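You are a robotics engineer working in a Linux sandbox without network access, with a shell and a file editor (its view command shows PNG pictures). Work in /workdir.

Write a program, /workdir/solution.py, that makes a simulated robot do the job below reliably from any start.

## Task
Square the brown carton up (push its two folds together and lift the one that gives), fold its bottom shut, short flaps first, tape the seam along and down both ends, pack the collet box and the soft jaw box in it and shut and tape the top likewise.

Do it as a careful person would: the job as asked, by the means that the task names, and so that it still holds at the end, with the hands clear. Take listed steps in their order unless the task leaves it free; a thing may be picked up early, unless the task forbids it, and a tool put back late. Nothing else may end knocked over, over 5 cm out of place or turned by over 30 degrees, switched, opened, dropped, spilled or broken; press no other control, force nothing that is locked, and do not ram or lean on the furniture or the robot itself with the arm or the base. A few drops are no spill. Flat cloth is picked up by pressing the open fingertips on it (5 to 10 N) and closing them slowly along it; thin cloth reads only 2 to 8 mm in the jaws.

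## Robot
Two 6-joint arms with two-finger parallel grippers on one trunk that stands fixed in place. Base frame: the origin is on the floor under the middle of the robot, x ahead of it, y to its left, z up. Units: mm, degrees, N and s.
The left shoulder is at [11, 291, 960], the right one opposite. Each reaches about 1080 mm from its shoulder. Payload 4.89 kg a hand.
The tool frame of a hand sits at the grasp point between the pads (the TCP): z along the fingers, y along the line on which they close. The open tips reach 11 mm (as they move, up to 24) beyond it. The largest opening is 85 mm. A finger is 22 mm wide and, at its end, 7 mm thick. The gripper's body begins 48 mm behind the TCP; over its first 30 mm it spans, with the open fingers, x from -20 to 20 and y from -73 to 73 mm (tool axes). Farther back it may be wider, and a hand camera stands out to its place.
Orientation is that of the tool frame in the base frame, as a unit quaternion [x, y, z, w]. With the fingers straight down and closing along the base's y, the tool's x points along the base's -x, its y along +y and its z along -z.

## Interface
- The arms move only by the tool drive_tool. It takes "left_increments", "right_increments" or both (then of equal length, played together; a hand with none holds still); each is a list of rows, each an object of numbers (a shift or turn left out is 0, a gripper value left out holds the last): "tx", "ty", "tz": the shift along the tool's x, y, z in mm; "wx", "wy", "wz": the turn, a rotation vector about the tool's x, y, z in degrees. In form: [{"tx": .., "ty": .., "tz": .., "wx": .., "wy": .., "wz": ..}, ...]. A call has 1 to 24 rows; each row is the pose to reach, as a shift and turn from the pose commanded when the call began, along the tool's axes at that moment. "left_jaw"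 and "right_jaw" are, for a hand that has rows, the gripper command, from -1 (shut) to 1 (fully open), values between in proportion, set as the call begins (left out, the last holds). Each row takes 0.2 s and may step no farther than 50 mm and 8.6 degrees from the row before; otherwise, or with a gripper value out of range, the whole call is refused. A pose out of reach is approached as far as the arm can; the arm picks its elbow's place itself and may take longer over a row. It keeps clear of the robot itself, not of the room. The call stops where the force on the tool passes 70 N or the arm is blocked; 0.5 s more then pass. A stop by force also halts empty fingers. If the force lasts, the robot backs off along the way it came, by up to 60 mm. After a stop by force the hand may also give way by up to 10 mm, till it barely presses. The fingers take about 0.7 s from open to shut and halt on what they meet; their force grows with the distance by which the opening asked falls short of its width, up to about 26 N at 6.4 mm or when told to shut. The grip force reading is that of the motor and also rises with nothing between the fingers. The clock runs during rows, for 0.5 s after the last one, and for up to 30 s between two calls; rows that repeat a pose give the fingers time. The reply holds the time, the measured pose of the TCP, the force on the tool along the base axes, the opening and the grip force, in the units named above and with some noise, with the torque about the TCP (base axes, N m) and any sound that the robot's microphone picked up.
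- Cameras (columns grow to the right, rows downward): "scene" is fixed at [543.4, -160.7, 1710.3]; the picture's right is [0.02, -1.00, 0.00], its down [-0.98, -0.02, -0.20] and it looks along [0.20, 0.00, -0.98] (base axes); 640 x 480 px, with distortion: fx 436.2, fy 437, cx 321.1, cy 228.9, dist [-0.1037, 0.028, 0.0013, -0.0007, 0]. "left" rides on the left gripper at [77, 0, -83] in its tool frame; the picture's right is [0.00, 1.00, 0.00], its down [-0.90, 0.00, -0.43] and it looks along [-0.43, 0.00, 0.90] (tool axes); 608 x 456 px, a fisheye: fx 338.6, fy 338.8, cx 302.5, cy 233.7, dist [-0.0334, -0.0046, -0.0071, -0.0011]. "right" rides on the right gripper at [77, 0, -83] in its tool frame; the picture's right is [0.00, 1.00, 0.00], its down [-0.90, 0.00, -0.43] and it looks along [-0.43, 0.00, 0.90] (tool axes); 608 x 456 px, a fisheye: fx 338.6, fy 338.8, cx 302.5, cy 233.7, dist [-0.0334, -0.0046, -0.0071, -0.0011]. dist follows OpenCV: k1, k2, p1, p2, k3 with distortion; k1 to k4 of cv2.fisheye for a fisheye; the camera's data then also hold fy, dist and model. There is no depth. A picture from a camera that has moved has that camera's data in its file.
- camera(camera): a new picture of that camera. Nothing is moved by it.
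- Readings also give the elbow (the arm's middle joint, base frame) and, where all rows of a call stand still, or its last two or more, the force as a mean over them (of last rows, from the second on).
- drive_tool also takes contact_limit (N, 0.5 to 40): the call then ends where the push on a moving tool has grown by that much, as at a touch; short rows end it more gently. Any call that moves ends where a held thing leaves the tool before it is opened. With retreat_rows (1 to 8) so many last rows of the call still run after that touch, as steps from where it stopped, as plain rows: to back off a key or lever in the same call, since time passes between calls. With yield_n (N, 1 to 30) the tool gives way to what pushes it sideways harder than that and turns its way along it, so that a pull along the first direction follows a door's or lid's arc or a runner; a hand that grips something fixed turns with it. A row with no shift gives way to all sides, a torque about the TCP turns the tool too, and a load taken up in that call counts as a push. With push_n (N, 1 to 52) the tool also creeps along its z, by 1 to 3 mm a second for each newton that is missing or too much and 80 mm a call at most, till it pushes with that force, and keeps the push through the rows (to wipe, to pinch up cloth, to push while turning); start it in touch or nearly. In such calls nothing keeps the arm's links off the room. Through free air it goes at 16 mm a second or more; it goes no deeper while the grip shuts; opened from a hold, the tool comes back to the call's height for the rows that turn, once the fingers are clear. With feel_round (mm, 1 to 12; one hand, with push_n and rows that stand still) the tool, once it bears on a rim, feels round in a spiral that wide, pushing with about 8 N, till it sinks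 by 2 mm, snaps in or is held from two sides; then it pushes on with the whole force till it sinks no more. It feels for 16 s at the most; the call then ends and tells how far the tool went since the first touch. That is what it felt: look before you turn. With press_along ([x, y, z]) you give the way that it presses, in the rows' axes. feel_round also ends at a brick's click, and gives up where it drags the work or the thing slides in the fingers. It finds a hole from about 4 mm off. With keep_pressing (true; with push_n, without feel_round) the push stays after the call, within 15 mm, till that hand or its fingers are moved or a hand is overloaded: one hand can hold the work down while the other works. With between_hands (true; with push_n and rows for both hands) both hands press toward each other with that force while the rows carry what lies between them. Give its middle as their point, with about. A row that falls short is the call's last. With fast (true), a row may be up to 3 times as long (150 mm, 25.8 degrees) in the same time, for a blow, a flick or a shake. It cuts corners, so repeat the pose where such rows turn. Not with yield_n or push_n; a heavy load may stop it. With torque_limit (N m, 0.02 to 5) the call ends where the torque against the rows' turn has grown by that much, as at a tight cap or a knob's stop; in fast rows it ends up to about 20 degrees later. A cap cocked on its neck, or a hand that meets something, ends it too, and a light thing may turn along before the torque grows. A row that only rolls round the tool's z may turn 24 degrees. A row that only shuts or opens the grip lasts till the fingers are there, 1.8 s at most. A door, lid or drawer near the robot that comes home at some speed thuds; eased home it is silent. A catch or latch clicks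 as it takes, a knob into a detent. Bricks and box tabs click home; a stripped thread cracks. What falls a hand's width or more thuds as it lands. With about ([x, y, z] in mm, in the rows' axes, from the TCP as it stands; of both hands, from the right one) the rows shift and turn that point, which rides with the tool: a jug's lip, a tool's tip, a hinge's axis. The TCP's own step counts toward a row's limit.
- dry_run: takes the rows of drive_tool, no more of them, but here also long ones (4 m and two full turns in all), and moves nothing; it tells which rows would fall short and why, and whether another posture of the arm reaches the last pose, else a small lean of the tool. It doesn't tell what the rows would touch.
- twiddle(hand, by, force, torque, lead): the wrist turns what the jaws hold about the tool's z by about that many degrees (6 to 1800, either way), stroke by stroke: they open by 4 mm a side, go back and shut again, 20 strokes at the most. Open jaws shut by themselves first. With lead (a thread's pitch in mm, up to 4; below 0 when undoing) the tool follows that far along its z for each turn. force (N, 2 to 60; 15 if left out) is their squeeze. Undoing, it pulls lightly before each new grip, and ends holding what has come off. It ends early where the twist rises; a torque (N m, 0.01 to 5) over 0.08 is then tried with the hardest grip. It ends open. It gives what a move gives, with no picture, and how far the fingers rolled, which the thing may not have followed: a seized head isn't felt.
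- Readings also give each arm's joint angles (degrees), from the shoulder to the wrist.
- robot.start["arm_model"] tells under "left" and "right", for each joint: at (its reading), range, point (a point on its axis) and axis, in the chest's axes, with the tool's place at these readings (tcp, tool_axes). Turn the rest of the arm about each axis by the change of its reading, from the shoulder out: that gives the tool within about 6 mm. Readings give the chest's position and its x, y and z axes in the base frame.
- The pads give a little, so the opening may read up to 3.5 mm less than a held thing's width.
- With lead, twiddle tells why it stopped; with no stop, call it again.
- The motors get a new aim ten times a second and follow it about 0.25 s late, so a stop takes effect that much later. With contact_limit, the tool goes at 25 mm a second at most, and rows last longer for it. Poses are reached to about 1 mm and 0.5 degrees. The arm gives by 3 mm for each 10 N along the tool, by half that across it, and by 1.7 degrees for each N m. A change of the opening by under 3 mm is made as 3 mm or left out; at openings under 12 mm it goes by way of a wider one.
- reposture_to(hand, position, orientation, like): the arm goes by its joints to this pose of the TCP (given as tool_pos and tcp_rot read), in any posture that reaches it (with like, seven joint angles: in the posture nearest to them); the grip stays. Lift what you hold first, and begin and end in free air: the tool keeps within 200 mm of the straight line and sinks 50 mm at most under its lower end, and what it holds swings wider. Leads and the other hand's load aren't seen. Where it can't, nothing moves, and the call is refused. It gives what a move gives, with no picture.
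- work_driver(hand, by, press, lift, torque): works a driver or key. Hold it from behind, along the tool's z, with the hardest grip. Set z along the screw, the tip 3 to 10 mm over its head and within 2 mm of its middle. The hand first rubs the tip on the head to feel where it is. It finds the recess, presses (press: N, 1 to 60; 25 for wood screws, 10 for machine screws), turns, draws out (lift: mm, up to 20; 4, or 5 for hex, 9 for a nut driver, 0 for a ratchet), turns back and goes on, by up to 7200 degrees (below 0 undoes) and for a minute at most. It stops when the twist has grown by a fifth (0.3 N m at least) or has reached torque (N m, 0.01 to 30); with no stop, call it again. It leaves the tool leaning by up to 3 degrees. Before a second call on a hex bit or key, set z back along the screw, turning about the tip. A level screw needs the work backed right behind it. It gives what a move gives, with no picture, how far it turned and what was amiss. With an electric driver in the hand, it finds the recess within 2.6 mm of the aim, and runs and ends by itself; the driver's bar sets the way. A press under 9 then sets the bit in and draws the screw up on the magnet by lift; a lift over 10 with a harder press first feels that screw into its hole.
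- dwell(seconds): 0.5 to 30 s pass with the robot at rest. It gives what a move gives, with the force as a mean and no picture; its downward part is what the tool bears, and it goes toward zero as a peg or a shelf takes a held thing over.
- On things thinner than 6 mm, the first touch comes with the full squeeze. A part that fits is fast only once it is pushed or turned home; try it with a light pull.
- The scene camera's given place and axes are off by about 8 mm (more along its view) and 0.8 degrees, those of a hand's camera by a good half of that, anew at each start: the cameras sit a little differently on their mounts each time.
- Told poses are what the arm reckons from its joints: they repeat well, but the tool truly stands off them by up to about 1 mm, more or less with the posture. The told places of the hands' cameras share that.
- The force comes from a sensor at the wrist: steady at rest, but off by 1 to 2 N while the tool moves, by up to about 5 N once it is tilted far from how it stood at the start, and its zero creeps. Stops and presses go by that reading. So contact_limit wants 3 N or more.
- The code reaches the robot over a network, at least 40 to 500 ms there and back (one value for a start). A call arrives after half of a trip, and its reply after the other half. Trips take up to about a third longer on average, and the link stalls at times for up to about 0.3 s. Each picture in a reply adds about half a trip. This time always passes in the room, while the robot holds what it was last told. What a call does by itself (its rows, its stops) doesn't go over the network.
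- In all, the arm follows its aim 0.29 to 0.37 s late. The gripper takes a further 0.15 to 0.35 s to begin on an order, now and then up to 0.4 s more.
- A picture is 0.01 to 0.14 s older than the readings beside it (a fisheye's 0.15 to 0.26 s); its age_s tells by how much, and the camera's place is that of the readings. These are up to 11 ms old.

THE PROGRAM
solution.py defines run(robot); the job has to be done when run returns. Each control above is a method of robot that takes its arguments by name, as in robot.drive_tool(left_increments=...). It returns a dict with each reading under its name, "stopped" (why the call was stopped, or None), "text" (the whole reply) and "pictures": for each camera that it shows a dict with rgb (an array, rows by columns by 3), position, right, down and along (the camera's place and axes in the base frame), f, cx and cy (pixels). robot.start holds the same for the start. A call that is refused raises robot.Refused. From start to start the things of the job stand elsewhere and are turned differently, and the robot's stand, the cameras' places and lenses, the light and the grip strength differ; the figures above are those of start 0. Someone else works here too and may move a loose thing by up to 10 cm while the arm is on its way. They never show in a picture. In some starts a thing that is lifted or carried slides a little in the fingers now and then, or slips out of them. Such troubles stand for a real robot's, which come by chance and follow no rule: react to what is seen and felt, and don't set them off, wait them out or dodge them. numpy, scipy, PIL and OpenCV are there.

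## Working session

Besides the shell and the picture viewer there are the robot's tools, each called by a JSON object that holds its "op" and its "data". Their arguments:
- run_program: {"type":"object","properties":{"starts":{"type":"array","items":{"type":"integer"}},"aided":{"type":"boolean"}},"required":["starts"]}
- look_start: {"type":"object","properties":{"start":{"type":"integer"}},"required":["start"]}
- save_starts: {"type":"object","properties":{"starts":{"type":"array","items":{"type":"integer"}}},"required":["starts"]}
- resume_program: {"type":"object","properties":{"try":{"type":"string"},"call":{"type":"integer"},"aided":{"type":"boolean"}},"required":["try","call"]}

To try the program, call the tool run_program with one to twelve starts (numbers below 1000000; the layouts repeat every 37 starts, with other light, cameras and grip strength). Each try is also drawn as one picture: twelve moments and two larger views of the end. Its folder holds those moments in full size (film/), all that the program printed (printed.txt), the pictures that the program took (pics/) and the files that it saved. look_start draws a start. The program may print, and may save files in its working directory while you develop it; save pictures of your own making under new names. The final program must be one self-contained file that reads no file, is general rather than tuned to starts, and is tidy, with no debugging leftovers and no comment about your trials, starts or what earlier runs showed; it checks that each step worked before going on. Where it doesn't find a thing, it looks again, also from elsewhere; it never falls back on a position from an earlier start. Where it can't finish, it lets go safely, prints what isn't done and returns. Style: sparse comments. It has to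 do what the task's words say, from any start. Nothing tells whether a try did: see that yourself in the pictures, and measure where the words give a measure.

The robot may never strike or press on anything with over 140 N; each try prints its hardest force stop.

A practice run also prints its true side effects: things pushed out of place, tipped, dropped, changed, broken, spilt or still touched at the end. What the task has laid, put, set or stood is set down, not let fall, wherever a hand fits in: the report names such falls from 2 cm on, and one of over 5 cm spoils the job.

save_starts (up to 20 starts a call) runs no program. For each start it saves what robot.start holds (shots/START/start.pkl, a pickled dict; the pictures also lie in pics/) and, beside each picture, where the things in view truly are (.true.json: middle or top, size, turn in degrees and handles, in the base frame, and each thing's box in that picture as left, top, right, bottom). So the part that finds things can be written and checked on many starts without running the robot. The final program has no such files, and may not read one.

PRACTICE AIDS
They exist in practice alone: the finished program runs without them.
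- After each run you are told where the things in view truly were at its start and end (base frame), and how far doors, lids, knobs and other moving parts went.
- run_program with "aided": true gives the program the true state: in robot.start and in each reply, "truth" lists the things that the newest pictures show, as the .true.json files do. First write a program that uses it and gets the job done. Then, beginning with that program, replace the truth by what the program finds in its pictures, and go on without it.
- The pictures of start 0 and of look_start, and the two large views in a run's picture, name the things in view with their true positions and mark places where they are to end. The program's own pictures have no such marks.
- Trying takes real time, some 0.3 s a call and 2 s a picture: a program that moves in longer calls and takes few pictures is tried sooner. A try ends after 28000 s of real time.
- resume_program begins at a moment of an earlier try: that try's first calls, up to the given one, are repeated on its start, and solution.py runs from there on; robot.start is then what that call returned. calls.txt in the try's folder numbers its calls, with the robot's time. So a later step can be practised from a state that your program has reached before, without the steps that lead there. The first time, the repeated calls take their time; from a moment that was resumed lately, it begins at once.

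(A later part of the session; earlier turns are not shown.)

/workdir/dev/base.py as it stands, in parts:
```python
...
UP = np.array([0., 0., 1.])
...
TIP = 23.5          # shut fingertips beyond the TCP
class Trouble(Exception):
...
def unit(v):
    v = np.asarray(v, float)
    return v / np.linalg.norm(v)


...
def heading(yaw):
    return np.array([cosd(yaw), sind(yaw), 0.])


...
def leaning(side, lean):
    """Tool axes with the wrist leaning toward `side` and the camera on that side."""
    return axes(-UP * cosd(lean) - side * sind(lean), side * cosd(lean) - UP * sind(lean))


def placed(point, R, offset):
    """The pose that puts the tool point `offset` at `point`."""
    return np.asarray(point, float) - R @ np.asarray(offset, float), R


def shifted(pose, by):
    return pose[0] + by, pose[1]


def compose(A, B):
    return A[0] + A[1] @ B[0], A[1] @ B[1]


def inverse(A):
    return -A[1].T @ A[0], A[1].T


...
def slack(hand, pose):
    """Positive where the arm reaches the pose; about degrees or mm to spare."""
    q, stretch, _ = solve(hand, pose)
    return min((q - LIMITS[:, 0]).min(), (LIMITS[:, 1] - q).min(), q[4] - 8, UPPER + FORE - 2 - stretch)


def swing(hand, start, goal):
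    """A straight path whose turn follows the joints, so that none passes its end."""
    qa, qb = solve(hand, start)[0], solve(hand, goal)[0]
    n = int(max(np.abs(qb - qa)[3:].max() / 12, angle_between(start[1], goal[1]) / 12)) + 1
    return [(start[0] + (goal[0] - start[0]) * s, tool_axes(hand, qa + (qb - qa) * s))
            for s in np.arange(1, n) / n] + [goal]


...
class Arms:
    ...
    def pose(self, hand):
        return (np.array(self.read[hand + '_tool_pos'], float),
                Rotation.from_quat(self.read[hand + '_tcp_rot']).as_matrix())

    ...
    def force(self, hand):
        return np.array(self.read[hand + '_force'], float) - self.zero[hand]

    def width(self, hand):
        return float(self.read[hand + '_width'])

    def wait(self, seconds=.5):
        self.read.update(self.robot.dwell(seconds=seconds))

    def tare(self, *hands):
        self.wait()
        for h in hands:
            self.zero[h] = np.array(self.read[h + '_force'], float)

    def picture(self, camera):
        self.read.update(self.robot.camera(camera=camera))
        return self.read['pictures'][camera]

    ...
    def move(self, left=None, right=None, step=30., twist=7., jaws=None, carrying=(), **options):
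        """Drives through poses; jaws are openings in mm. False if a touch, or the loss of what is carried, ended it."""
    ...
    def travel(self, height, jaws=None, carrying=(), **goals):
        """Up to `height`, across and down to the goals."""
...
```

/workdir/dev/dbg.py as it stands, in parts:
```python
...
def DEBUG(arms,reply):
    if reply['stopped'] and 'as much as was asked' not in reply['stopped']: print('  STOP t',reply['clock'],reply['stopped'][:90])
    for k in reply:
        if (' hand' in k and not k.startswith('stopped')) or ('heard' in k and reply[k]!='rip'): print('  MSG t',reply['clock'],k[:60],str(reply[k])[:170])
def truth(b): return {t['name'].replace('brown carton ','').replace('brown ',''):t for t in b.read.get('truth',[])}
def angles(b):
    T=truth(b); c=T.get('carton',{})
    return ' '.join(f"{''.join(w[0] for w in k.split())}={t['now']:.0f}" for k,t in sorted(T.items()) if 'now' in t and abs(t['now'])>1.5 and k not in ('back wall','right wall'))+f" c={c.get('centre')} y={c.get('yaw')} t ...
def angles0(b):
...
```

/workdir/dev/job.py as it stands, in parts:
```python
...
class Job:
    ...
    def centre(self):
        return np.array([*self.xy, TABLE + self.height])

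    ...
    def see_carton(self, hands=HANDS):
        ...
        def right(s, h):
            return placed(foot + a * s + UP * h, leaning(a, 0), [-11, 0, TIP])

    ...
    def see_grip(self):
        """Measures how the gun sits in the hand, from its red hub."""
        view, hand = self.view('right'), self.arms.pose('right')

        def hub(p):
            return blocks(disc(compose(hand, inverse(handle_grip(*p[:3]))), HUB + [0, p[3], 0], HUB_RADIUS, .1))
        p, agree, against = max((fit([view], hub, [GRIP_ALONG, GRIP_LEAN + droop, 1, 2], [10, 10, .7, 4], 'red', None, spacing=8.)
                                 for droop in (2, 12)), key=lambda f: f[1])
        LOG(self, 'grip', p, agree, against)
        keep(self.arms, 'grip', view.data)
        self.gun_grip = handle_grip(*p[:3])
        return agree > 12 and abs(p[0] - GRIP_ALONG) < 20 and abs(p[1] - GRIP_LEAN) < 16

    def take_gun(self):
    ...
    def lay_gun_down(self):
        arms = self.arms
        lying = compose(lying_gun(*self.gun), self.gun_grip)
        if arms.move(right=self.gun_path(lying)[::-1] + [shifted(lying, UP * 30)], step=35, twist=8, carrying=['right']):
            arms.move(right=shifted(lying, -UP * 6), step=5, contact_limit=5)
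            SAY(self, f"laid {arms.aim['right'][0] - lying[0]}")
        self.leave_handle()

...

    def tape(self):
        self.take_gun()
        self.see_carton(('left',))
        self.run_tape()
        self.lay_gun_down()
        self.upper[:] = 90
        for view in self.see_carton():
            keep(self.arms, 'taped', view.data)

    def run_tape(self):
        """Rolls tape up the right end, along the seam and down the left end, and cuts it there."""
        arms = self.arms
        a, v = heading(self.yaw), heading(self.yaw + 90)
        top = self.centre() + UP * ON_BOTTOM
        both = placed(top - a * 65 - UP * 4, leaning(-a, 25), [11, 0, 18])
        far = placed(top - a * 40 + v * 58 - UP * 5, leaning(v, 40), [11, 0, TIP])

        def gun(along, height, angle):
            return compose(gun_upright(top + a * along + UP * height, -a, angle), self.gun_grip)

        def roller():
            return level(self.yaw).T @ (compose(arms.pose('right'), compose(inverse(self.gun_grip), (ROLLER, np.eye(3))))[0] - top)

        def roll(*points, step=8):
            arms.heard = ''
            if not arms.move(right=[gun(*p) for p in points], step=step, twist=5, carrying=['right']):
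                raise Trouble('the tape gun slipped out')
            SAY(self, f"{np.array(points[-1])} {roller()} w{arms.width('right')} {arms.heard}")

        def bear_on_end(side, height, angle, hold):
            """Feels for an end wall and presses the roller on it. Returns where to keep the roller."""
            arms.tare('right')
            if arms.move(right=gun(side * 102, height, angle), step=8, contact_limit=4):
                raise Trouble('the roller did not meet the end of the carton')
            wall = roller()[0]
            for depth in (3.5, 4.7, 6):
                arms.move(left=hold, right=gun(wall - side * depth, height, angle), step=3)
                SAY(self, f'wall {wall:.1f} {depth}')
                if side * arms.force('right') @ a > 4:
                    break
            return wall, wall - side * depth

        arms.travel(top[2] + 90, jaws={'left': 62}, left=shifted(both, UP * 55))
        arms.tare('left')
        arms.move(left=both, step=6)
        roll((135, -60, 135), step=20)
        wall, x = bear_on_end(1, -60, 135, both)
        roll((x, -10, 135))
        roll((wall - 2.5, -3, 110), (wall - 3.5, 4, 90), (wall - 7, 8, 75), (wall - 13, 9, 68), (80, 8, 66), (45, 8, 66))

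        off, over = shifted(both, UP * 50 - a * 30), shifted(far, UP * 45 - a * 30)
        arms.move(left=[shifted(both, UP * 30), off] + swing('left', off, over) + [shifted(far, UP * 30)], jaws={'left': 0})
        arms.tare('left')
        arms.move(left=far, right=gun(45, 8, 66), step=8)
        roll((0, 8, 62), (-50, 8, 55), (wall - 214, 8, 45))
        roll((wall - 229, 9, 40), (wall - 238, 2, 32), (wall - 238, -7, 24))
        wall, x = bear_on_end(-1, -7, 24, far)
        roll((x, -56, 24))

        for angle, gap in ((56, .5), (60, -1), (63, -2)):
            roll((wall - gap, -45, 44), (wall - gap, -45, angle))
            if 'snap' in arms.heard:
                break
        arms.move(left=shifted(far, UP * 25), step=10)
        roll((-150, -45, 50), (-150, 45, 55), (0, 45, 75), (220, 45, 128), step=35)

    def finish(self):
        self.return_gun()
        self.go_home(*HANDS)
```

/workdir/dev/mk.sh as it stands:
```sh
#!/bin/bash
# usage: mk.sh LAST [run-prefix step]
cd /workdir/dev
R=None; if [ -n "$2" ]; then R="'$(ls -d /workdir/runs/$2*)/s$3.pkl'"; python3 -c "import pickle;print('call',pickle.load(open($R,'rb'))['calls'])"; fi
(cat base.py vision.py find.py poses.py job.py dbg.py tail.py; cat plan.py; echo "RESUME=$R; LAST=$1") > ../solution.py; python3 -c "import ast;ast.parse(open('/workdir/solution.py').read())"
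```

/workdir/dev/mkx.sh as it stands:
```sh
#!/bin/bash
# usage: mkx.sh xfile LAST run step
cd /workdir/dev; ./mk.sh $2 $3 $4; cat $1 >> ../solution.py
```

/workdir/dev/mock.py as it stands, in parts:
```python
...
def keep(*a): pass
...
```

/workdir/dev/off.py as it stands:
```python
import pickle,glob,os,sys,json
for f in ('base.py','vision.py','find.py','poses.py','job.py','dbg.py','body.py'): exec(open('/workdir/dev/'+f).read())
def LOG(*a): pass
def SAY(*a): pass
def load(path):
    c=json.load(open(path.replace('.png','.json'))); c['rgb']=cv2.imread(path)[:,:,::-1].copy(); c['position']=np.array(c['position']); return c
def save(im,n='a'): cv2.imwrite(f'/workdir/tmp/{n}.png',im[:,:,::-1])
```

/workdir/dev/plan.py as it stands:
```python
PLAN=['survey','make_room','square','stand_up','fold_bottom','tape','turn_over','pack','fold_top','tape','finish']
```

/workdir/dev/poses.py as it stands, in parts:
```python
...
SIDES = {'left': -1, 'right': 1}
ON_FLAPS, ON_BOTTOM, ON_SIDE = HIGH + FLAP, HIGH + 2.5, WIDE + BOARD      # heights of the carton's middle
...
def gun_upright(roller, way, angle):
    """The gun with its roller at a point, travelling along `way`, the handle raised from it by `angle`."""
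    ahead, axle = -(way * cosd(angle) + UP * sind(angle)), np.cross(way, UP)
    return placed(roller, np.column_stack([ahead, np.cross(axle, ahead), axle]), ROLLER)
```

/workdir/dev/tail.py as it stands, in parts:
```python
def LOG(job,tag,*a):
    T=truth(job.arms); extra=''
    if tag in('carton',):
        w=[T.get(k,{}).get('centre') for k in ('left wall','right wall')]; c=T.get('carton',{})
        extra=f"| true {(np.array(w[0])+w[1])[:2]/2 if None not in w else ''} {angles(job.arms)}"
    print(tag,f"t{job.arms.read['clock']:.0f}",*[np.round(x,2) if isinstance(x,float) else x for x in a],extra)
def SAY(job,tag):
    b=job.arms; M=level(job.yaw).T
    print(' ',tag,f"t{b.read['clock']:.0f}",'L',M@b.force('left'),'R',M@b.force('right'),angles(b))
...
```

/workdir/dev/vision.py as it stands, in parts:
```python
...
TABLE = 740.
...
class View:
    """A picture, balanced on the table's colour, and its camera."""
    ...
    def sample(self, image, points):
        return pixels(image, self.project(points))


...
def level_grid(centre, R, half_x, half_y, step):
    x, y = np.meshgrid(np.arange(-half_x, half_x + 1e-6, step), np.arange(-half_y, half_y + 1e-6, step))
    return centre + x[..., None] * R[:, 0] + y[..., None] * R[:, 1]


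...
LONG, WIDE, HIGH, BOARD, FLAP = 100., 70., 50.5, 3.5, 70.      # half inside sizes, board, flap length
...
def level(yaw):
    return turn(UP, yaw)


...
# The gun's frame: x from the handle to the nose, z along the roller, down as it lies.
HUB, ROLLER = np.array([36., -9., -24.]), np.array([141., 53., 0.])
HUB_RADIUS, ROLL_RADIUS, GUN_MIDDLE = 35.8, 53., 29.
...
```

View /workdir/tmp/a.png

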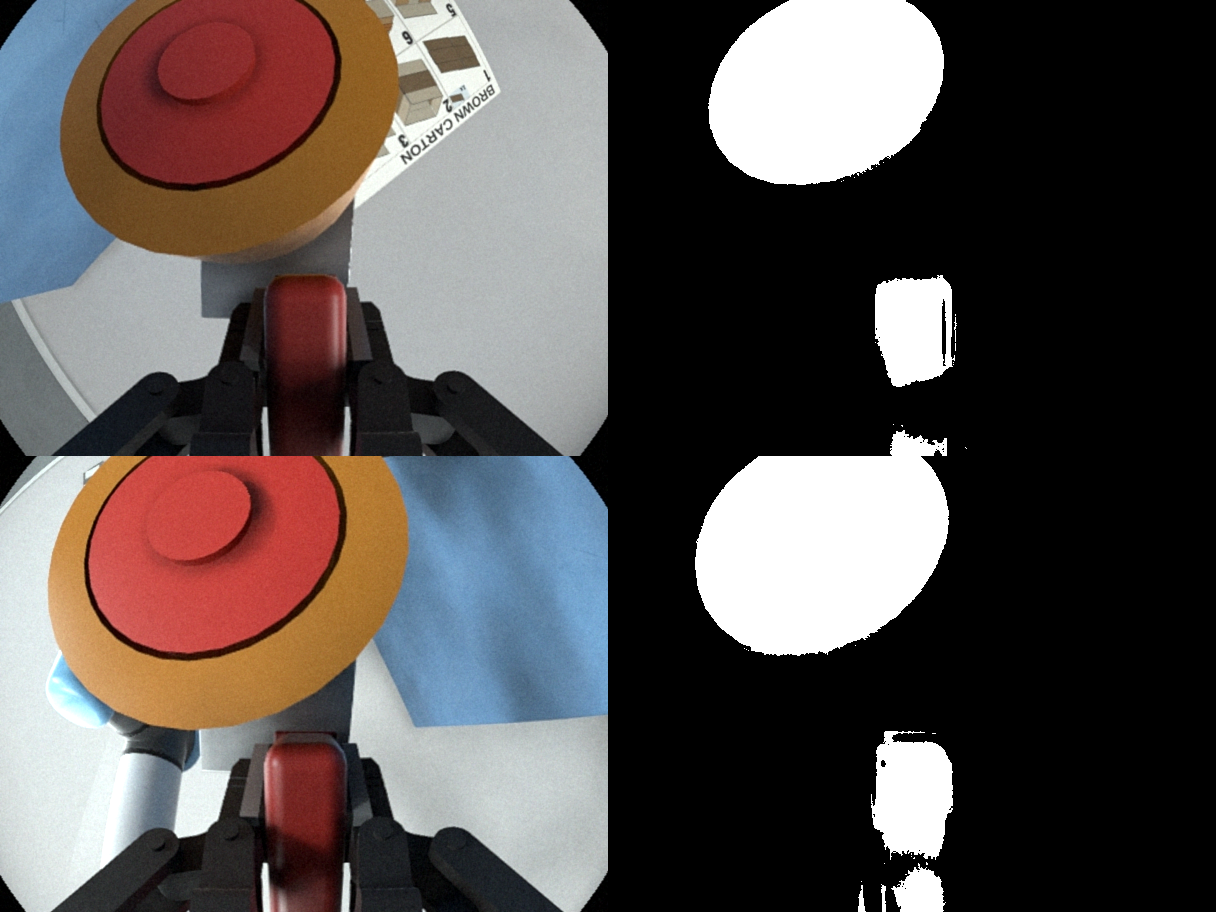

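```bash
cd /workdir/dev; python3 - <<'E'
s=open('job.py').read()
i=s.index('    def run_tape(self):'); j=s.index('    def finish(self):')
s=s[:i]+'''    def run_tape(self):
        """Rolls tape up the right end, along the seam and down the left end, and cuts it there."""
        arms = self.arms
        a, v = heading(self.yaw), heading(self.yaw + 90)
        top, slant = self.centre() + UP * ON_BOTTOM, np.clip(self.corner - 90, -3, 3)
        both = placed(top - a * 65 - UP * 4, leaning(-a, 25), [11, 0, 18])
        far = placed(top - a * 40 + v * 58 - UP * 5, leaning(v, 40), [11, 0, TIP])

        def gun(along, height, angle, skew=0.):
            return compose(gun_upright(top + a * along + UP * height, -heading(self.yaw + skew), angle), self.gun_grip)

        def roller():
            return level(self.yaw).T @ (compose(arms.pose('right'), compose(inverse(self.gun_grip), (ROLLER, np.eye(3))))[0] - top)

        def roll(*points, step=8, **options):
            arms.heard = ''
            ok = arms.move(right=[gun(*p) for p in points], step=step, twist=5, carrying=['right'], **options)
            SAY(self, f"{ok} {np.array(points[-1])} {roller()} w{arms.width('right')} {arms.heard}")
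            return ok

        def bear_on_end(side, height, angle, skew, hold):
            """Feels for an end wall and presses the roller on it. Returns where it touches and where to keep it."""
            arms.tare('right')
            if arms.move(right=gun(side * 102, height, angle, skew), step=8, contact_limit=4):
                raise Trouble('the roller did not meet the end of the carton')
            wall = roller()[0]
            for depth in (3.5, 4.7, 6):
                arms.move(left=hold, right=gun(wall - side * depth, height, angle, skew), step=3)
                SAY(self, f'wall {wall:.1f} {depth} {roller()} {arms.heard}')
                if side * arms.force('right') @ a > 4:
                    break
            return wall, wall - side * depth

        arms.travel(top[2] + 90, jaws={'left': 62}, left=shifted(both, UP * 55))
        arms.tare('left')
        arms.move(left=both, step=6)
        skew = slant - 1
        roll((135, -48, 135, skew), step=20)
        wall, x = bear_on_end(1, -48, 135, skew, both)
        for h in (-40,-30,-20):
            roll((x, h, 135, skew))
        roll((x, -10, 135, skew))
        roll((wall - 2.5, -3, 110), (wall - 3.5, 4, 90), (wall - 7, 8, 75), (wall - 13, 9, 68), (80, 8, 66), (45, 8, 66))
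        self.see_grip()

        off, over = shifted(both, UP * 50 - a * 30), shifted(far, UP * 45 - a * 30)
        arms.move(left=[shifted(both, UP * 30), off] + swing('left', off, over) + [shifted(far, UP * 30)], jaws={'left': 0})
        arms.tare('left')
        arms.move(left=far, right=gun(45, 8, 66), step=8)
        roll((0, 8, 62), (-50, 8, 55), (wall - 214, 8, 45))
        skew = slant + 4
        roll((wall - 229, 9, 40), (wall - 238, 2, 32, skew), (wall - 238, -9, 24, skew))
        self.see_grip()
        wall, x = bear_on_end(-1, -9, 24, skew, far)
        for h in (-20,-30,-40):
            roll((x, h, 24, skew))
        roll((x, -50, 24, skew))

        for angle, gap in ((56, .5), (60, -1), (63, -2)):
            roll((wall - gap, -45, 44, slant), (wall - gap, -45, angle, slant))
            if 'snap' in arms.heard:
                break
        self.see_grip()
        arms.move(left=shifted(far, UP * 25), step=10)
        roll((-150, -45, 50), (-150, 45, 55), (0, 45, 75), (220, 45, 128), step=35)

'''+s[j:]
s=s.replace("LOG(self, 'grip', p, agree, against)","LOG(self, 'grip', p, agree, against, {k: truth(self.arms).get('red tape gun', {}).get(k) for k in ('yaw', 'tilt')})")
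open('job.py','w').write(s)
E
./mk.sh 10 038 9
```

```text
call 362
```

{"op": "resume_program", "data": {"try": "038_start21", "call": 362, "aided": true}}

```text
start 21: the program ran to its end; ended at 934 s after 59 calls; force stops 0; side effects: none; picture: runs/040_start21/film.png
truly, at the start (base frame, mm): brown carton middle [736.0, -145.0, 742.0], turned -18.0 degrees; collet box middle [632.0, 62.0, 758.0], turned 97.0 degrees; brown carton inside top [723.0, -188.0, 813.0], turned -18.0 degrees; soft jaw box middle [789.0, 63.0, 760.0], turned 143.0 degrees; brown carton left top flap middle [733.0, -58.0, 748.0], turned to 0.0 degrees (shut 90.0, open 0.0); brown carton left bottom flap middle [683.0, -215.0, 748.0], turned to 0.0 degrees (shut 90.0, open 0.0); brown carton front top flap middle [763.0, -63.0, 742.0], turned to 0.0 degrees (shut 90.0, open 0.0); brown carton front bottom flap middle [710.0, -228.0, 742.0], turned to 0.0 degrees (shut 90.0, open 0.0); brown carton left wall middle [708.0, -136.0, 748.0], turned to 2.0 degrees (shut 90.0, open 0.0); leaflet middle [1026.0, 110.0, 873.0], turned -34.0 degrees; brown carton back bottom flap middle [843.0, -270.0, 751.0], turned to 0.0 degrees (shut 90.0, open 0.0); brown carton back top flap middle [896.0, -106.0, 751.0], turned to 0.0 degrees (shut 90.0, open 0.0); brown carton back wall middle [870.0, -188.0, 751.0], turned to 178.0 degrees (shut 90.0, open 0.0)
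truly, at the end (base frame, mm): brown carton middle [724.0, -5.0, 792.0], turned -43.0 degrees; brown carton right top flap middle [725.0, -105.0, 839.0], turned to 89.8 degrees (shut 90.0, open 0.0); brown carton right wall middle [753.0, -128.0, 792.0], turned to 87.6 degrees (shut 90.0, open 0.0); brown carton left top flap middle [630.0, -14.0, 839.0], turned to 89.8 degrees (shut 90.0, open 0.0); brown carton left wall middle [602.0, 9.0, 792.0], turned to 87.6 degrees (shut 90.0, open 0.0); brown carton back top flap middle [655.0, -88.0, 843.0], turned to 90.1 degrees (shut 90.0, open 0.0); brown carton front top flap middle [700.0, -31.0, 843.0], turned to 90.2 degrees (shut 90.0, open 0.0); brown carton back wall middle [631.0, -114.0, 792.0], turned to 92.4 degrees (shut 90.0, open 0.0); leaflet middle [1027.0, 114.0, 873.0], turned -35.0 degrees; red tape gun middle [1086.0, -387.0, 769.0], turned 31.0 degrees
truly, parts that move: brown carton left top flap turns from 90 (shut) to 0 (open) degrees: 0 at the start, 0 to 115.8 on the way, 89.8 at the end; brown carton left bottom flap turns from 90 (shut) to 0 (open) degrees: 0 at the start, 0 to 89.8 on the way, 89.7 at the end; brown carton front top flap turns from 90 (shut) to 0 (open) degrees: 0 at the start, -23.5 to 90.2 on the way, 90.2 at the end; brown carton front bottom flap turns from 90 (shut) to 0 (open) degrees: 0 at the start, 0 to 90.1 on the way, 90 at the end; brown carton left wall turns from 90 (shut) to 0 (open) degrees: 2 at the start, 2 to 87.7 on the way, 87.6 at the end; brown carton back bottom flap turns from 90 (shut) to 0 (open) degrees: 0 at the start, 0 to 90 on the way, 90 at the end; brown carton back top flap turns from 90 (shut) to 0 (open) degrees: 0 at the start, -25.4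 to 90.3 on the way, 90.1 at the end; brown carton back wall turns from 90 (shut) to 0 (open) degrees: 178 at the start, 92.3 to 178 on the way, 92.4 at the end
90 rtf=90 c=[721, -4, 792] y=-45 t=90
  True [-125.7   -9.    24.     7. ] [-125.6   -0.3   -9.4] w22.1   t884 L [-2.4 -1.7 11. ] R [-1.   1.  -1.7] bbf=90 btf=90 fbf=90 ftf=90 lbf=90 ltf=90 lw=88 rbf=90 rtf=90 c=[721, -4, 792] y=-45 t=90
grip t884 [-42.4  25.8   0.9   1.6] 35 0.0 {'yaw': -38.0, 'tilt': 90} 
  wall -121.2 3.5 [-119.7    0.7   -8.9]   rip  t888 L [-1.4  1.3 10.3] R [-3.4 -0.4 -0.3] bbf=90 btf=90 fbf=90 ftf=90 lbf=90 ltf=90 lw=88 rbf=90 rtf=90 c=[723, -4, 792] y=-44 t=90
  wall -121.2 4.7 [-119.6    0.3  -10.6]   rip   t889 L [-1.6  1.6 10.5] R [-5.  -0.4  0.1] bbf=90 btf=90 fbf=90 ftf=90 lbf=90 ltf=90 lw=88 rbf=90 rtf=90 c=[723, -4, 792] y=-44 t=90
  True [-116.5  -20.    24.     7. ] [-118.9    1.8  -13.4] w22.1   t890 L [3.4 0.8 9.5] R [-10.6   0.7   9.1] bbf=90 btf=90 fbf=90 ftf=90 lbf=90 ltf=90 lw=88 rbf=90 rtf=90 c=[723, -5, 792] y=-44 t=90
  True [-116.5  -30.    24.     7. ] [-116.2    0.5  -29.4] w22.1   t891 L [ 3.8  0.1 10.3] R [-0.3  0.1  0.1] bbf=90 btf=90 fbf=90 ftf=90 lbf=90 ltf=90 lw=88 rbf=90 rtf=90 c=[724, -5, 792] y=-43 t=90
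  True [-116.5  -40.    24.     7. ] [-116.4    0.9  -39.7] w22.1   t892 L [4.  0.4 9.6] R [-0.4  0.2  0. ] bbf=90 btf=90 fbf=90 ftf=90 lbf=90 ltf=90 lw=88 rbf=90 rtf=90 c=[724, -5, 792] y=-43 t=90
  True [-116.5  -50.    24.     7. ] [-116.8    1.2  -49.3] w22.1   t894 L [ 3.9 -0.1  9.6] R [-0.2 -0.1  0.5] bbf=90 btf=90 fbf=90 ftf=90 lbf=90 ltf=90 lw=88 rbf=90 rtf=90 c=[724, -5, 792] y=-43 t=90
  True [-121.7  -45.    56.     3. ] [-122.9    1.2  -44.1] w22.1   t898 L [3.5 0.1 9.9] R [-0.4  0.1 -0.9] bbf=90 btf=90 fbf=90 ftf=90 lbf=90 ltf=90 lw=88 rbf=90 rtf=90 c=[724, -5, 792] y=-43 t=90
  MSG t 901.2 heard snap
  True [-120.2  -45.    60.     3. ] [-121.5    0.6  -44.1] w22.1  snap t901 L [3.6 0.2 9.8] R [-2.1 -0.1 -0.7] bbf=90 btf=90 fbf=90 ftf=90 lbf=90 ltf=90 lw=88 rbf=90 rtf=90 c=[724, -5, 792] y=-43 t=90
grip t901 [-41.4  25.1   0.9   2.5] 36 0.0 {'yaw': -44.0, 'tilt': 89} 
  True [220  45 128] [221.4   2.6  45. ] w22.1   t908 L [0.6 0.4 0.3] R [ 0.4 -0.2  1.5] bbf=90 btf=90 fbf=90 ftf=90 lbf=90 ltf=90 lw=88 rbf=90 rtf=90 c=[724, -5, 792] y=-43 t=90
  laid [ 2.4  2.8 25. ] t918 L [0.1 0.  0. ] R [ 1.2  2.9 -0.6] bbf=90 btf=90 fbf=90 ftf=90 lbf=90 ltf=90 lw=88 rbf=90 rtf=90 c=[724, -5, 792] y=-43 t=90
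carton t933 [677.4 -59.2 -42.   91.5  89.8  89.9  89.5  89.9] 93 0.14 | true [677.5 -59.5] bbf=90 btf=90 fbf=90 ftf=90 lbf=90 ltf=90 lw=88 rbf=90 rtf=90 c=[724, -5, 792] y=-43 t=90
== end call 421
```

```bash
cd /workdir; sed -e 's/b[bt]f=90 //g; s/[flr][bt]f=90 //g; s/lw=88//' $(ls -d runs/* | tail -1)/printed.txt | head -24
```

```text
== 9 tape call 362
gun t811 [1072.3 -389.8   29.1] [1072.0, -390.0, 769.0] 29.0 
grip t834 [-41.6  26.1   1.    2.5] 34 0.0 {'yaw': 134.0, 'tilt': 91} 
carton t836 [673.9 -59.4 -45.   94.5  50.3  90.1  50.5  89.4] 116 0.03 | true [672.5 -57. ] btf=50 ftf=51 ltf=88  rtf=88 c=[721, -4, 792] y=-45 t=90
  True [135. -48. 135.   2.] [135.1  -0.2 -48. ] w22.1   t845 L [ 0.4 -0.4  9.4] R [-2.3 -4.7  1.6] btf=86 ftf=85  c=[721, -4, 792] y=-45 t=90
  MSG t 848.0 heard rip, snap, rip
  wall 112.3 3.5 [111.9  -0.7 -49.6]   rip, snap, rip  t849 L [-2.3 -0.5 10.1] R [ 4.6 -0.4  0.3] ftf=89  c=[721, -4, 792] y=-45 t=90
  True [108.8 -40.  135.    2. ] [111.6  -0.8 -41.8] w22.1   t850 L [-2.1 -0.4  9.5] R [ 3.6 -0.2 -1. ] ftf=89  c=[721, -4, 792] y=-45 t=90
  True [108.8 -30.  135.    2. ] [111.6  -0.4 -32.1] w22.1   t851 L [-2.1 -0.4  9.9] R [ 3.6 -0.1 -0.7] ftf=89  c=[721, -4, 792] y=-45 t=90
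  MSG t 852.6 heard snap, rip
  True [108.8 -20.  135.    2. ] [111.8   0.1 -22.8] w22.1  snap, rip t853 L [-2.2 -0.4  9.8] R [ 3.8 -0.6 -1. ] ftf=89  c=[721, -4, 792] y=-45 t=90
  True [108.8 -10.  135.    2. ] [111.6  -0.4 -12.5] w22.1   t854 L [-2.4 -0.6  9.7] R [ 3.9 -0.2 -1.1] ftf=89  c=[721, -4, 792] y=-45 t=90
  MSG t 863.1 heard rip, rip
  True [45  8 66] [48.8 -0.2 12.3] w22.1  rip rip, rip t863 L [-1.1 -0.6  8.7] R [0.6 0.6 6.4]  c=[721, -4, 792] y=-45 t=90
grip t863 [-41.6  26.2   0.9   1.7] 31 0.03 {'yaw': -45.0, 'tilt': 90} 
  STOP t 865.6 stopped in row 3 (left hand): the held thing left the tool; the commanded pose is now the 
  MSG t 879.1 heard rip, rip, rip, rip
  True [-101.7    8.    45. ] [-99.2  -0.7  10.4] w22.1  rip, rip, rip, rip rip t881 L [-2.  -1.7 10.6] R [-0.1  1.   3.1]  c=[721, -4, 792] y=-45 t=90
  True [-125.7   -9.    24.     7. ] [-125.6   -0.3   -9.4] w22.1   t884 L [-2.4 -1.7 11. ] R [-1.   1.  -1.7]  c=[721, -4, 792] y=-45 t=90
grip t884 [-42.4  25.8   0.9   1.6] 35 0.0 {'yaw': -38.0, 'tilt': 90} 
  wall -121.2 3.5 [-119.7    0.7   -8.9]   rip  t888 L [-1.4  1.3 10.3] R [-3.4 -0.4 -0.3]  c=[723, -4, 792] y=-44 t=90
  wall -121.2 4.7 [-119.6    0.3  -10.6]   rip   t889 L [-1.6  1.6 10.5] R [-5.  -0.4  0.1]  c=[723, -4, 792] y=-44 t=90
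  True [-116.5  -20.    24.     7. ] [-118.9    1.8  -13.4] w22.1   t890 L [3.4 0.8 9.5] R [-10.6   0.7   9.1]  c=[723, -5, 792] y=-44 t=90
  True [-116.5  -30.    24.     7. ] [-116.2    0.5  -29.4] w22.1   t891 L [ 3.8  0.1 10.3] R [-0.3  0.1  0.1]  c=[724, -5, 792] y=-43 t=90
```

```bash
cd /workdir; grep -n "" runs/040_start21/calls.txt | awk '$2>880 && $2<892' | head -12; cat > dev/x4.py <<'E'
def looking(eye,at,right):
    d=unit(np.asarray(at,float)-eye); r=unit(right-d*(right@d)); dn=np.cross(d,r)
    M=np.column_stack([[0,1,0],[-.903,0,-.43],[-.43,0,.903]]); M[:,1]=unit(M[:,1]); M[:,2]=unit(M[:,2])
    return placed(eye,np.column_stack([r,dn,d])@M.T,[77,0,-83])
def run(robot):
    import pickle
    job=Job(robot); arms=job.arms
    job.mounts.update(pickle.load(open('/workdir/runs/040_start21/s9.pkl','rb'))['mounts'])
    job.see_grip(); G=job.gun_grip
    yaw=-45.; job.yaw=yaw; a=heading(yaw); v=heading(yaw+90)
    top=np.array([672.5,-57,TABLE+2*ON_BOTTOM])
    def rol(): return compose(compose(arms.pose('right'),inverse(G)),(ROLLER,np.eye(3)))[0]
    def go(p,skew=2.4):
        arms.heard=''
        arms.move(right=compose(gun_upright(top+a*p[0]+UP*p[1],-heading(yaw+skew),p[2]),G),step=4,twist=5)
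        M=level(yaw).T
        print(p,M@(rol()-top),M@arms.force('right'),arms.width('right'),arms.heard,angles(arms)[-26:])
    go((-124,-9,24))
    at=top-a*108-UP*5
    L=looking(at+v*165+UP*25,at,UP)
    print(slack('left',L))
    s=shifted(arms.aim['left'],UP*30); s2=shifted(s,v*50+UP*10)
    arms.move(left=[s,s2]+swing('left',s2,shifted(L,UP*60+v*40))+[shifted(L,v*40),L],jaws={'left':0},step=15)
    arms.tare('right')
    for p in [(-124,-9,24),(-118,-9,24),(-116,-9,24),(-116,-20,24),(-116,-35,24),(-116,-45,45)]:
        go(p); arms.wait(); keep(arms,'side',arms.picture('left'))
E
cd dev; ./mkx.sh x4.py 11 038 9
```

```text
396:396 880.6 s drive_tool
397:397 884.3 s drive_tool
398:398 884.4 s camera
399:399 885.9 s dwell
400:400 887.1 s drive_tool
401:401 888.2 s drive_tool
402:402 889.1 s drive_tool
403:403 890.3 s drive_tool
404:404 891.4 s drive_tool
call 362
```

{"op": "resume_program", "data": {"try": "040_start21", "call": 397, "aided": true}}

```text
start 21: the program ran to its end; ended at 920 s after 24 calls; force stops 0; side effects: carton gun is still touched; picture: runs/041_start21/film.png
truly, at the start (base frame, mm): brown carton middle [736.0, -145.0, 742.0], turned -18.0 degrees; collet box middle [632.0, 62.0, 758.0], turned 97.0 degrees; brown carton inside top [723.0, -188.0, 813.0], turned -18.0 degrees; soft jaw box middle [789.0, 63.0, 760.0], turned 143.0 degrees; brown carton left top flap middle [733.0, -58.0, 748.0], turned to 0.0 degrees (shut 90.0, open 0.0); brown carton left bottom flap middle [683.0, -215.0, 748.0], turned to 0.0 degrees (shut 90.0, open 0.0); brown carton front top flap middle [763.0, -63.0, 742.0], turned to 0.0 degrees (shut 90.0, open 0.0); brown carton front bottom flap middle [710.0, -228.0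, 742.0], turned to 0.0 degrees (shut 90.0, open 0.0); brown carton left wall middle [708.0, -136.0, 748.0], turned to 2.0 degrees (shut 90.0, open 0.0); leaflet middle [1026.0, 110.0, 873.0], turned -34.0 degrees; brown carton back bottom flap middle [843.0, -270.0, 751.0], turned to 0.0 degrees (shut 90.0, open 0.0); brown carton back top flap middle [896.0, -106.0, 751.0], turned to 0.0 degrees (shut 90.0, open 0.0); brown carton back wall middle [870.0, -188.0, 751.0], turned to 178.0 degrees (shut 90.0, open 0.0)
truly, at the end (base frame, mm): brown carton middle [725.0, -7.0, 792.0], turned -45.0 degrees; red tape gun middle [547.0, 66.0, 936.0], turned -43.0 degrees; brown carton left wall middle [604.0, 12.0, 792.0], turned to 87.7 degrees (shut 90.0, open 0.0); brown carton left top flap middle [630.0, -12.0, 839.0], turned to 89.8 degrees (shut 90.0, open 0.0); brown carton front top flap middle [700.0, -32.0, 843.0], turned to 89.9 degrees (shut 90.0, open 0.0); brown carton back top flap middle [653.0, -87.0, 843.0], turned to 90.1 degrees (shut 90.0, open 0.0); brown carton front bottom flap middle [700.0, -33.0, 742.0], turned to 90.0 degrees (shut 90.0, open 0.0); brown carton back wall middle [627.0, -113.0, 792.0], turned to 92.3 degrees (shut 90.0, open 0.0); brown carton right top flap middle [722.0, -108.0, 839.0], turned to 89.8 degrees (shut 90.0, open 0.0); brown carton right wall middle [748.0, -132.0, 792.0], turned to 87.7 degrees (shut 90.0, open 0.0); leaflet middle [1027.0, 114.0, 873.0], turned -35.0 degrees
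truly, parts that move: brown carton left top flap turns from 90 (shut) to 0 (open) degrees: 0 at the start, 0 to 90 on the way, 89.8 at the end; brown carton left bottom flap turns from 90 (shut) to 0 (open) degrees: 0 at the start, 0 to 0 on the way, 0 at the end; brown carton front top flap turns from 90 (shut) to 0 (open) degrees: 0 at the start, 0 to 90 on the way, 89.9 at the end; brown carton front bottom flap turns from 90 (shut) to 0 (open) degrees: 0 at the start, 0 to 90 on the way, 90 at the end; brown carton left wall turns from 90 (shut) to 0 (open) degrees: 2 at the start, 2 to 87.7 on the way, 87.7 at the end; brown carton back bottom flap turns from 90 (shut) to 0 (open) degrees: 0 at the start, 0 to 0 on the way, 0 at the end; brown carton back top flap turns from 90 (shut) to 0 (open) degrees: 0 at the start, 0 to 90.3 on the way, 90.1 at the end; brown carton back wall turns from 90 (shut) to 0 (open) degrees: 178 at the start, 92.3 to 178 on the way, 92.3 at the end
grip t884 [-42.9  29.7   0.8   1.3] 35 0.0 {'yaw': -34.0, 'tilt': 91} 
(-124, -9, 24) [-123.2    0.6   -8.9] [-3.3 -3.8 -1.3] 22.1   =[721, -4, 792] y=-45 t=90
14.831028614567554
(-124, -9, 24) [-123.     0.9   -8.4] [ 0.   0.1 -0.5] 22.1   =[721, -4, 792] y=-45 t=90
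(-118, -9, 24) [-118.8    1.2   -8.8] [-2.5 -0.   0. ] 22.1   =[721, -4, 792] y=-45 t=90
(-116, -9, 24) [-116.5    1.1   -9.9] [-2.6 -0.2 -0.1] 22.1   =[723, -5, 792] y=-45 t=90
(-116, -20, 24) [-115.4    1.2  -19.1] [-0.7 -0.6  0.1] 22.1  rip =[724, -6, 792] y=-45 t=90
(-116, -35, 24) [-115.6    1.3  -33.9] [0.1 0.  0.6] 22.1   =[724, -6, 792] y=-45 t=90
(-116, -45, 45) [-115.1    1.2  -44.4] [ 0.   0.3 -0.2] 22.1   =[725, -7, 792] y=-45 t=90
```

```bash
cd /workdir; cat > tmp/v5.py <<'E'
exec(open('/workdir/dev/off.py').read())
run=sorted(glob.glob('/workdir/runs/*'))[-1]
m=pickle.load(open('/workdir/runs/040_start21/s9.pkl','rb'))['mounts']
a=heading(-45); vv=heading(45); top=np.array([672.5,-57,TABLE+106])
ims=[]
for f in sorted(glob.glob(run+'/k*_side.pkl')):
    d=pickle.load(open(f,'rb')); v=View('left',d['pic'],m)
    g=level_grid(top-a*110+vv*26,np.column_stack([-a,-UP,vv]),60,60,.25)
    im=(np.clip(v.sample(v.rgb,g),0,1)**.6*255).astype(np.uint8).copy(); ims.append(im)
while len(ims)%3: ims.append(ims[0]*0)
save(np.vstack([np.hstack(ims[i:i+3]) for i in range(0,len(ims),3)]))
E
python3 tmp/v5.py
```

```text
(no output)
```

View /workdir/tmp/a.png

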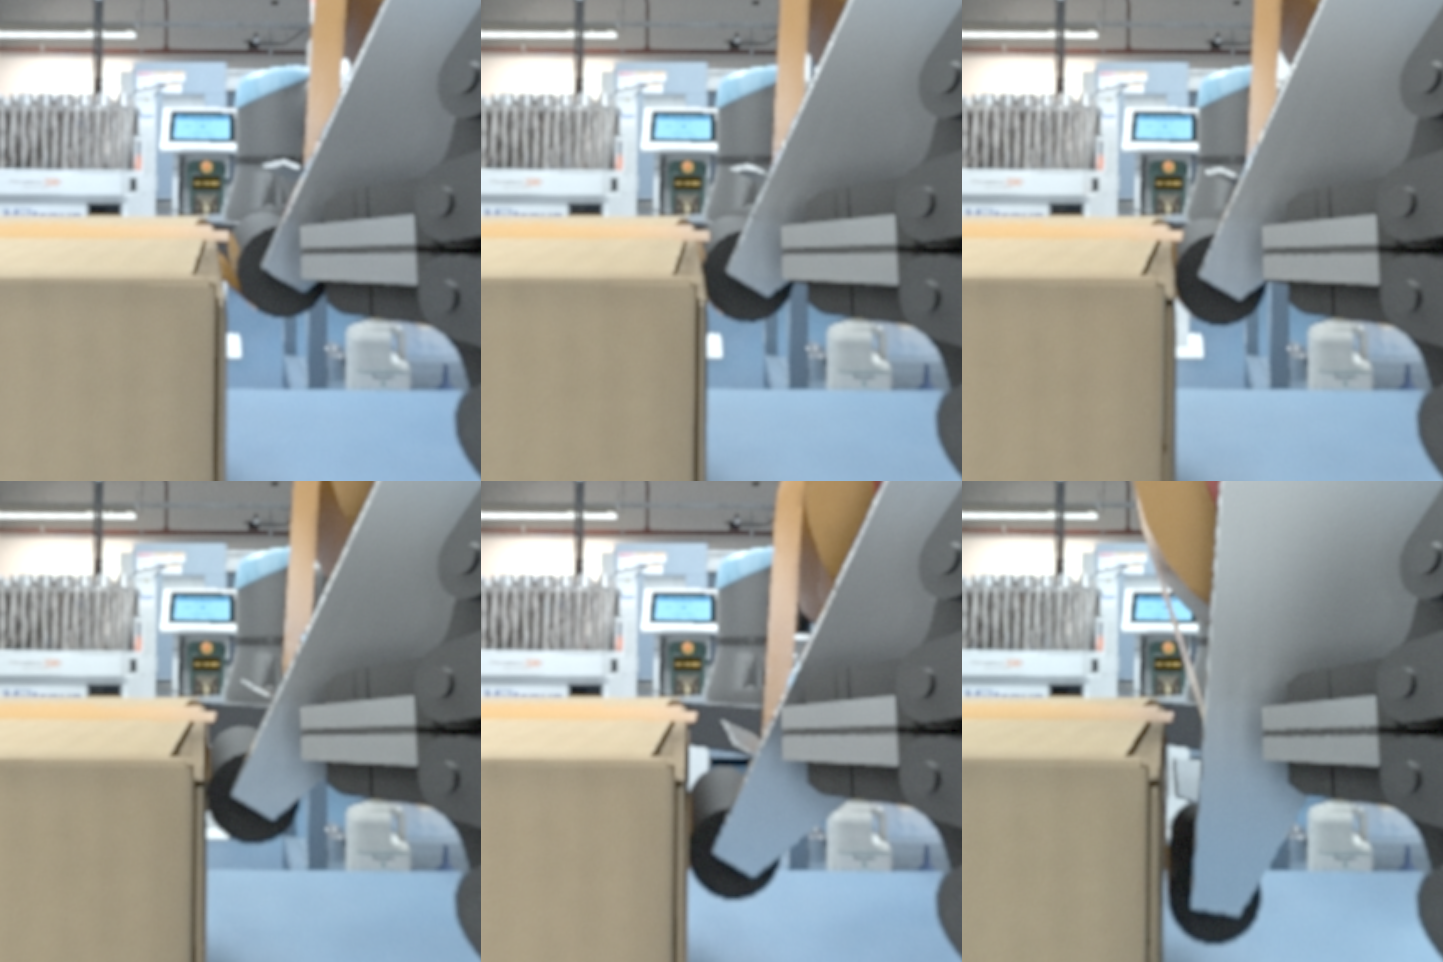

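```bash
cd /workdir/dev
python3 - <<'E'
s=open('vision.py').read()
s=s.replace("np.array([141., 53., 0.])","np.array([143., 51., 0.])")
open('vision.py','w').write(s)
s=open('job.py').read()
i=s.index('    def tape(self):'); j=s.index('    def finish(self):')
s=s[:i]+'''    def tape(self):
        for _ in range(3):
            self.take_gun()
            self.see_carton(('left',))
            self.run_tape()
            self.lay_gun_down()
            self.upper[:] = 90
            views = self.see_carton()
            for view in views:
                keep(self.arms, 'taped', view.data)
            if self.taped(views):
                return
        raise Trouble('the tape does not cover the seam and both ends')

    def taped(self, views):
        """Whether the tape shows all along the seam and down both ends."""
        a, across = heading(self.yaw), heading(self.yaw + self.corner)
        gains = []
        for view in views:
            out = a * SIDES[view.name]
            points = self.centre() + UP * ON_BOTTOM + np.array(
                [out * s for s in range(10, 91, 20)] + [out * (LONG + BOARD) - UP * s for s in (13, 30, 50)])
            saturation = view.sample(view.hsv[..., 1], points[:, None] + np.arange(-56, 57, 2)[:, None] * across)
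            beside = np.median(np.hstack([saturation[:, :11], saturation[:, -11:]]), axis=1)
            gains += list(np.median(saturation[:, 20:-20], axis=1) - beside)
        LOG(self, 'taped', np.array(gains) * 100)
        return min(gains) > .1

    def run_tape(self):
        """Rolls tape up the right end, along the seam and down the left end, and cuts it there."""
        arms = self.arms
        a, v = heading(self.yaw), heading(self.yaw + 90)
        top = self.centre() + UP * ON_BOTTOM
        both = placed(top - a * 65 - UP * 4, leaning(-a, 25), [11, 0, 18])
        far = placed(top - a * 40 + v * 58 - UP * 5, leaning(v, 40), [11, 0, TIP])

        def gun(along, height, angle):
            return compose(gun_upright(top + a * along + UP * height, -a, angle), self.gun_grip)

        def roller():
            return level(self.yaw).T @ (compose(arms.pose('right'), compose(inverse(self.gun_grip), (ROLLER, np.eye(3))))[0] - top)

        def roll(*points, step=8):
            arms.heard = ''
            if not arms.move(right=[gun(*p) for p in points], step=step, twist=5, carrying=['right']):
                raise Trouble('the tape gun slipped out')
            SAY(self, f"{np.array(points[-1])} {roller()} w{arms.width('right')} {arms.heard}")

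        def bear_on_end(side, height, angle, hold):
            """Feels for an end wall and presses the roller on it. Returns where it touches and where to keep it."""
            arms.tare('right')
            if arms.move(right=gun(side * 102, height, angle), step=8, contact_limit=4):
                raise Trouble('the roller did not meet the end of the carton')
            wall = roller()[0]
            for depth in (3.5, 4.7, 6):
                arms.move(left=hold, right=gun(wall - side * depth, height, angle), step=3)
                SAY(self, f'wall {wall:.1f} {depth} {roller()} {arms.heard}')
                if side * arms.force('right') @ a > 4:
                    break
            return wall, wall - side * depth

        arms.travel(top[2] + 90, jaws={'left': 62}, left=shifted(both, UP * 55))
        arms.tare('left')
        arms.move(left=both, step=6)
        roll((135, -46, 135), step=20)
        wall, x = bear_on_end(1, -46, 135, both)
        roll((x, -12, 135))
        roll((wall - 1.5, -5.5, 110), (wall - 1.5, 2, 90), (wall - 4.5, 6.5, 75), (wall - 10.5, 8, 68), (82, 7, 66), (45, 7, 66))

        off, over = shifted(both, UP * 50 - a * 30), shifted(far, UP * 45 - a * 30)
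        arms.move(left=[shifted(both, UP * 30), off] + swing('left', off, over) + [shifted(far, UP * 30)], jaws={'left': 0})
        arms.tare('left')
        arms.move(left=far, right=gun(45, 7, 66), step=8)
        roll((0, 7, 62), (-50, 7, 55), (wall - 212, 7, 45))
        roll((wall - 228, 9, 40), (wall - 240, 2, 32), (wall - 240, -7, 24))
        self.see_grip()
        # The roller would catch on the end wall's upper edge, so it is lifted over that.
        wall, x = bear_on_end(-1, -7, 24, far)
        roll((wall - 7, -7, 24), (wall - 7, -22, 24))
        wall, x = bear_on_end(-1, -22, 24, far)
        roll((x, -49, 24))

        for angle, gap in ((56, .5), (60, -1), (63, -2)):
            roll((wall - gap, -45, 44), (wall - gap, -45, angle))
            if 'snap' in arms.heard:
                break
        arms.move(left=shifted(far, UP * 25), step=10)
        roll((-150, -45, 50), (-150, 45, 55), (0, 45, 75), (220, 45, 128), step=35)

'''+s[j:]
open('job.py','w').write(s)
s=open('dbg.py').read()
s=s.replace("""if 'now' in t and abs(t['now'])>1.5 and k not in""","""if 'now' in t and abs(t['now'])>1.5 and abs(t['now']-90)>1.5 and k not in""")
s=s.replace("or ('heard' in k and reply[k]!='rip')","or ('heard' in k and reply[k].replace('rip','').strip(', '))")
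open('dbg.py','w').write(s)
E
./mk.sh 10 038 9
```

```text
call 362
```

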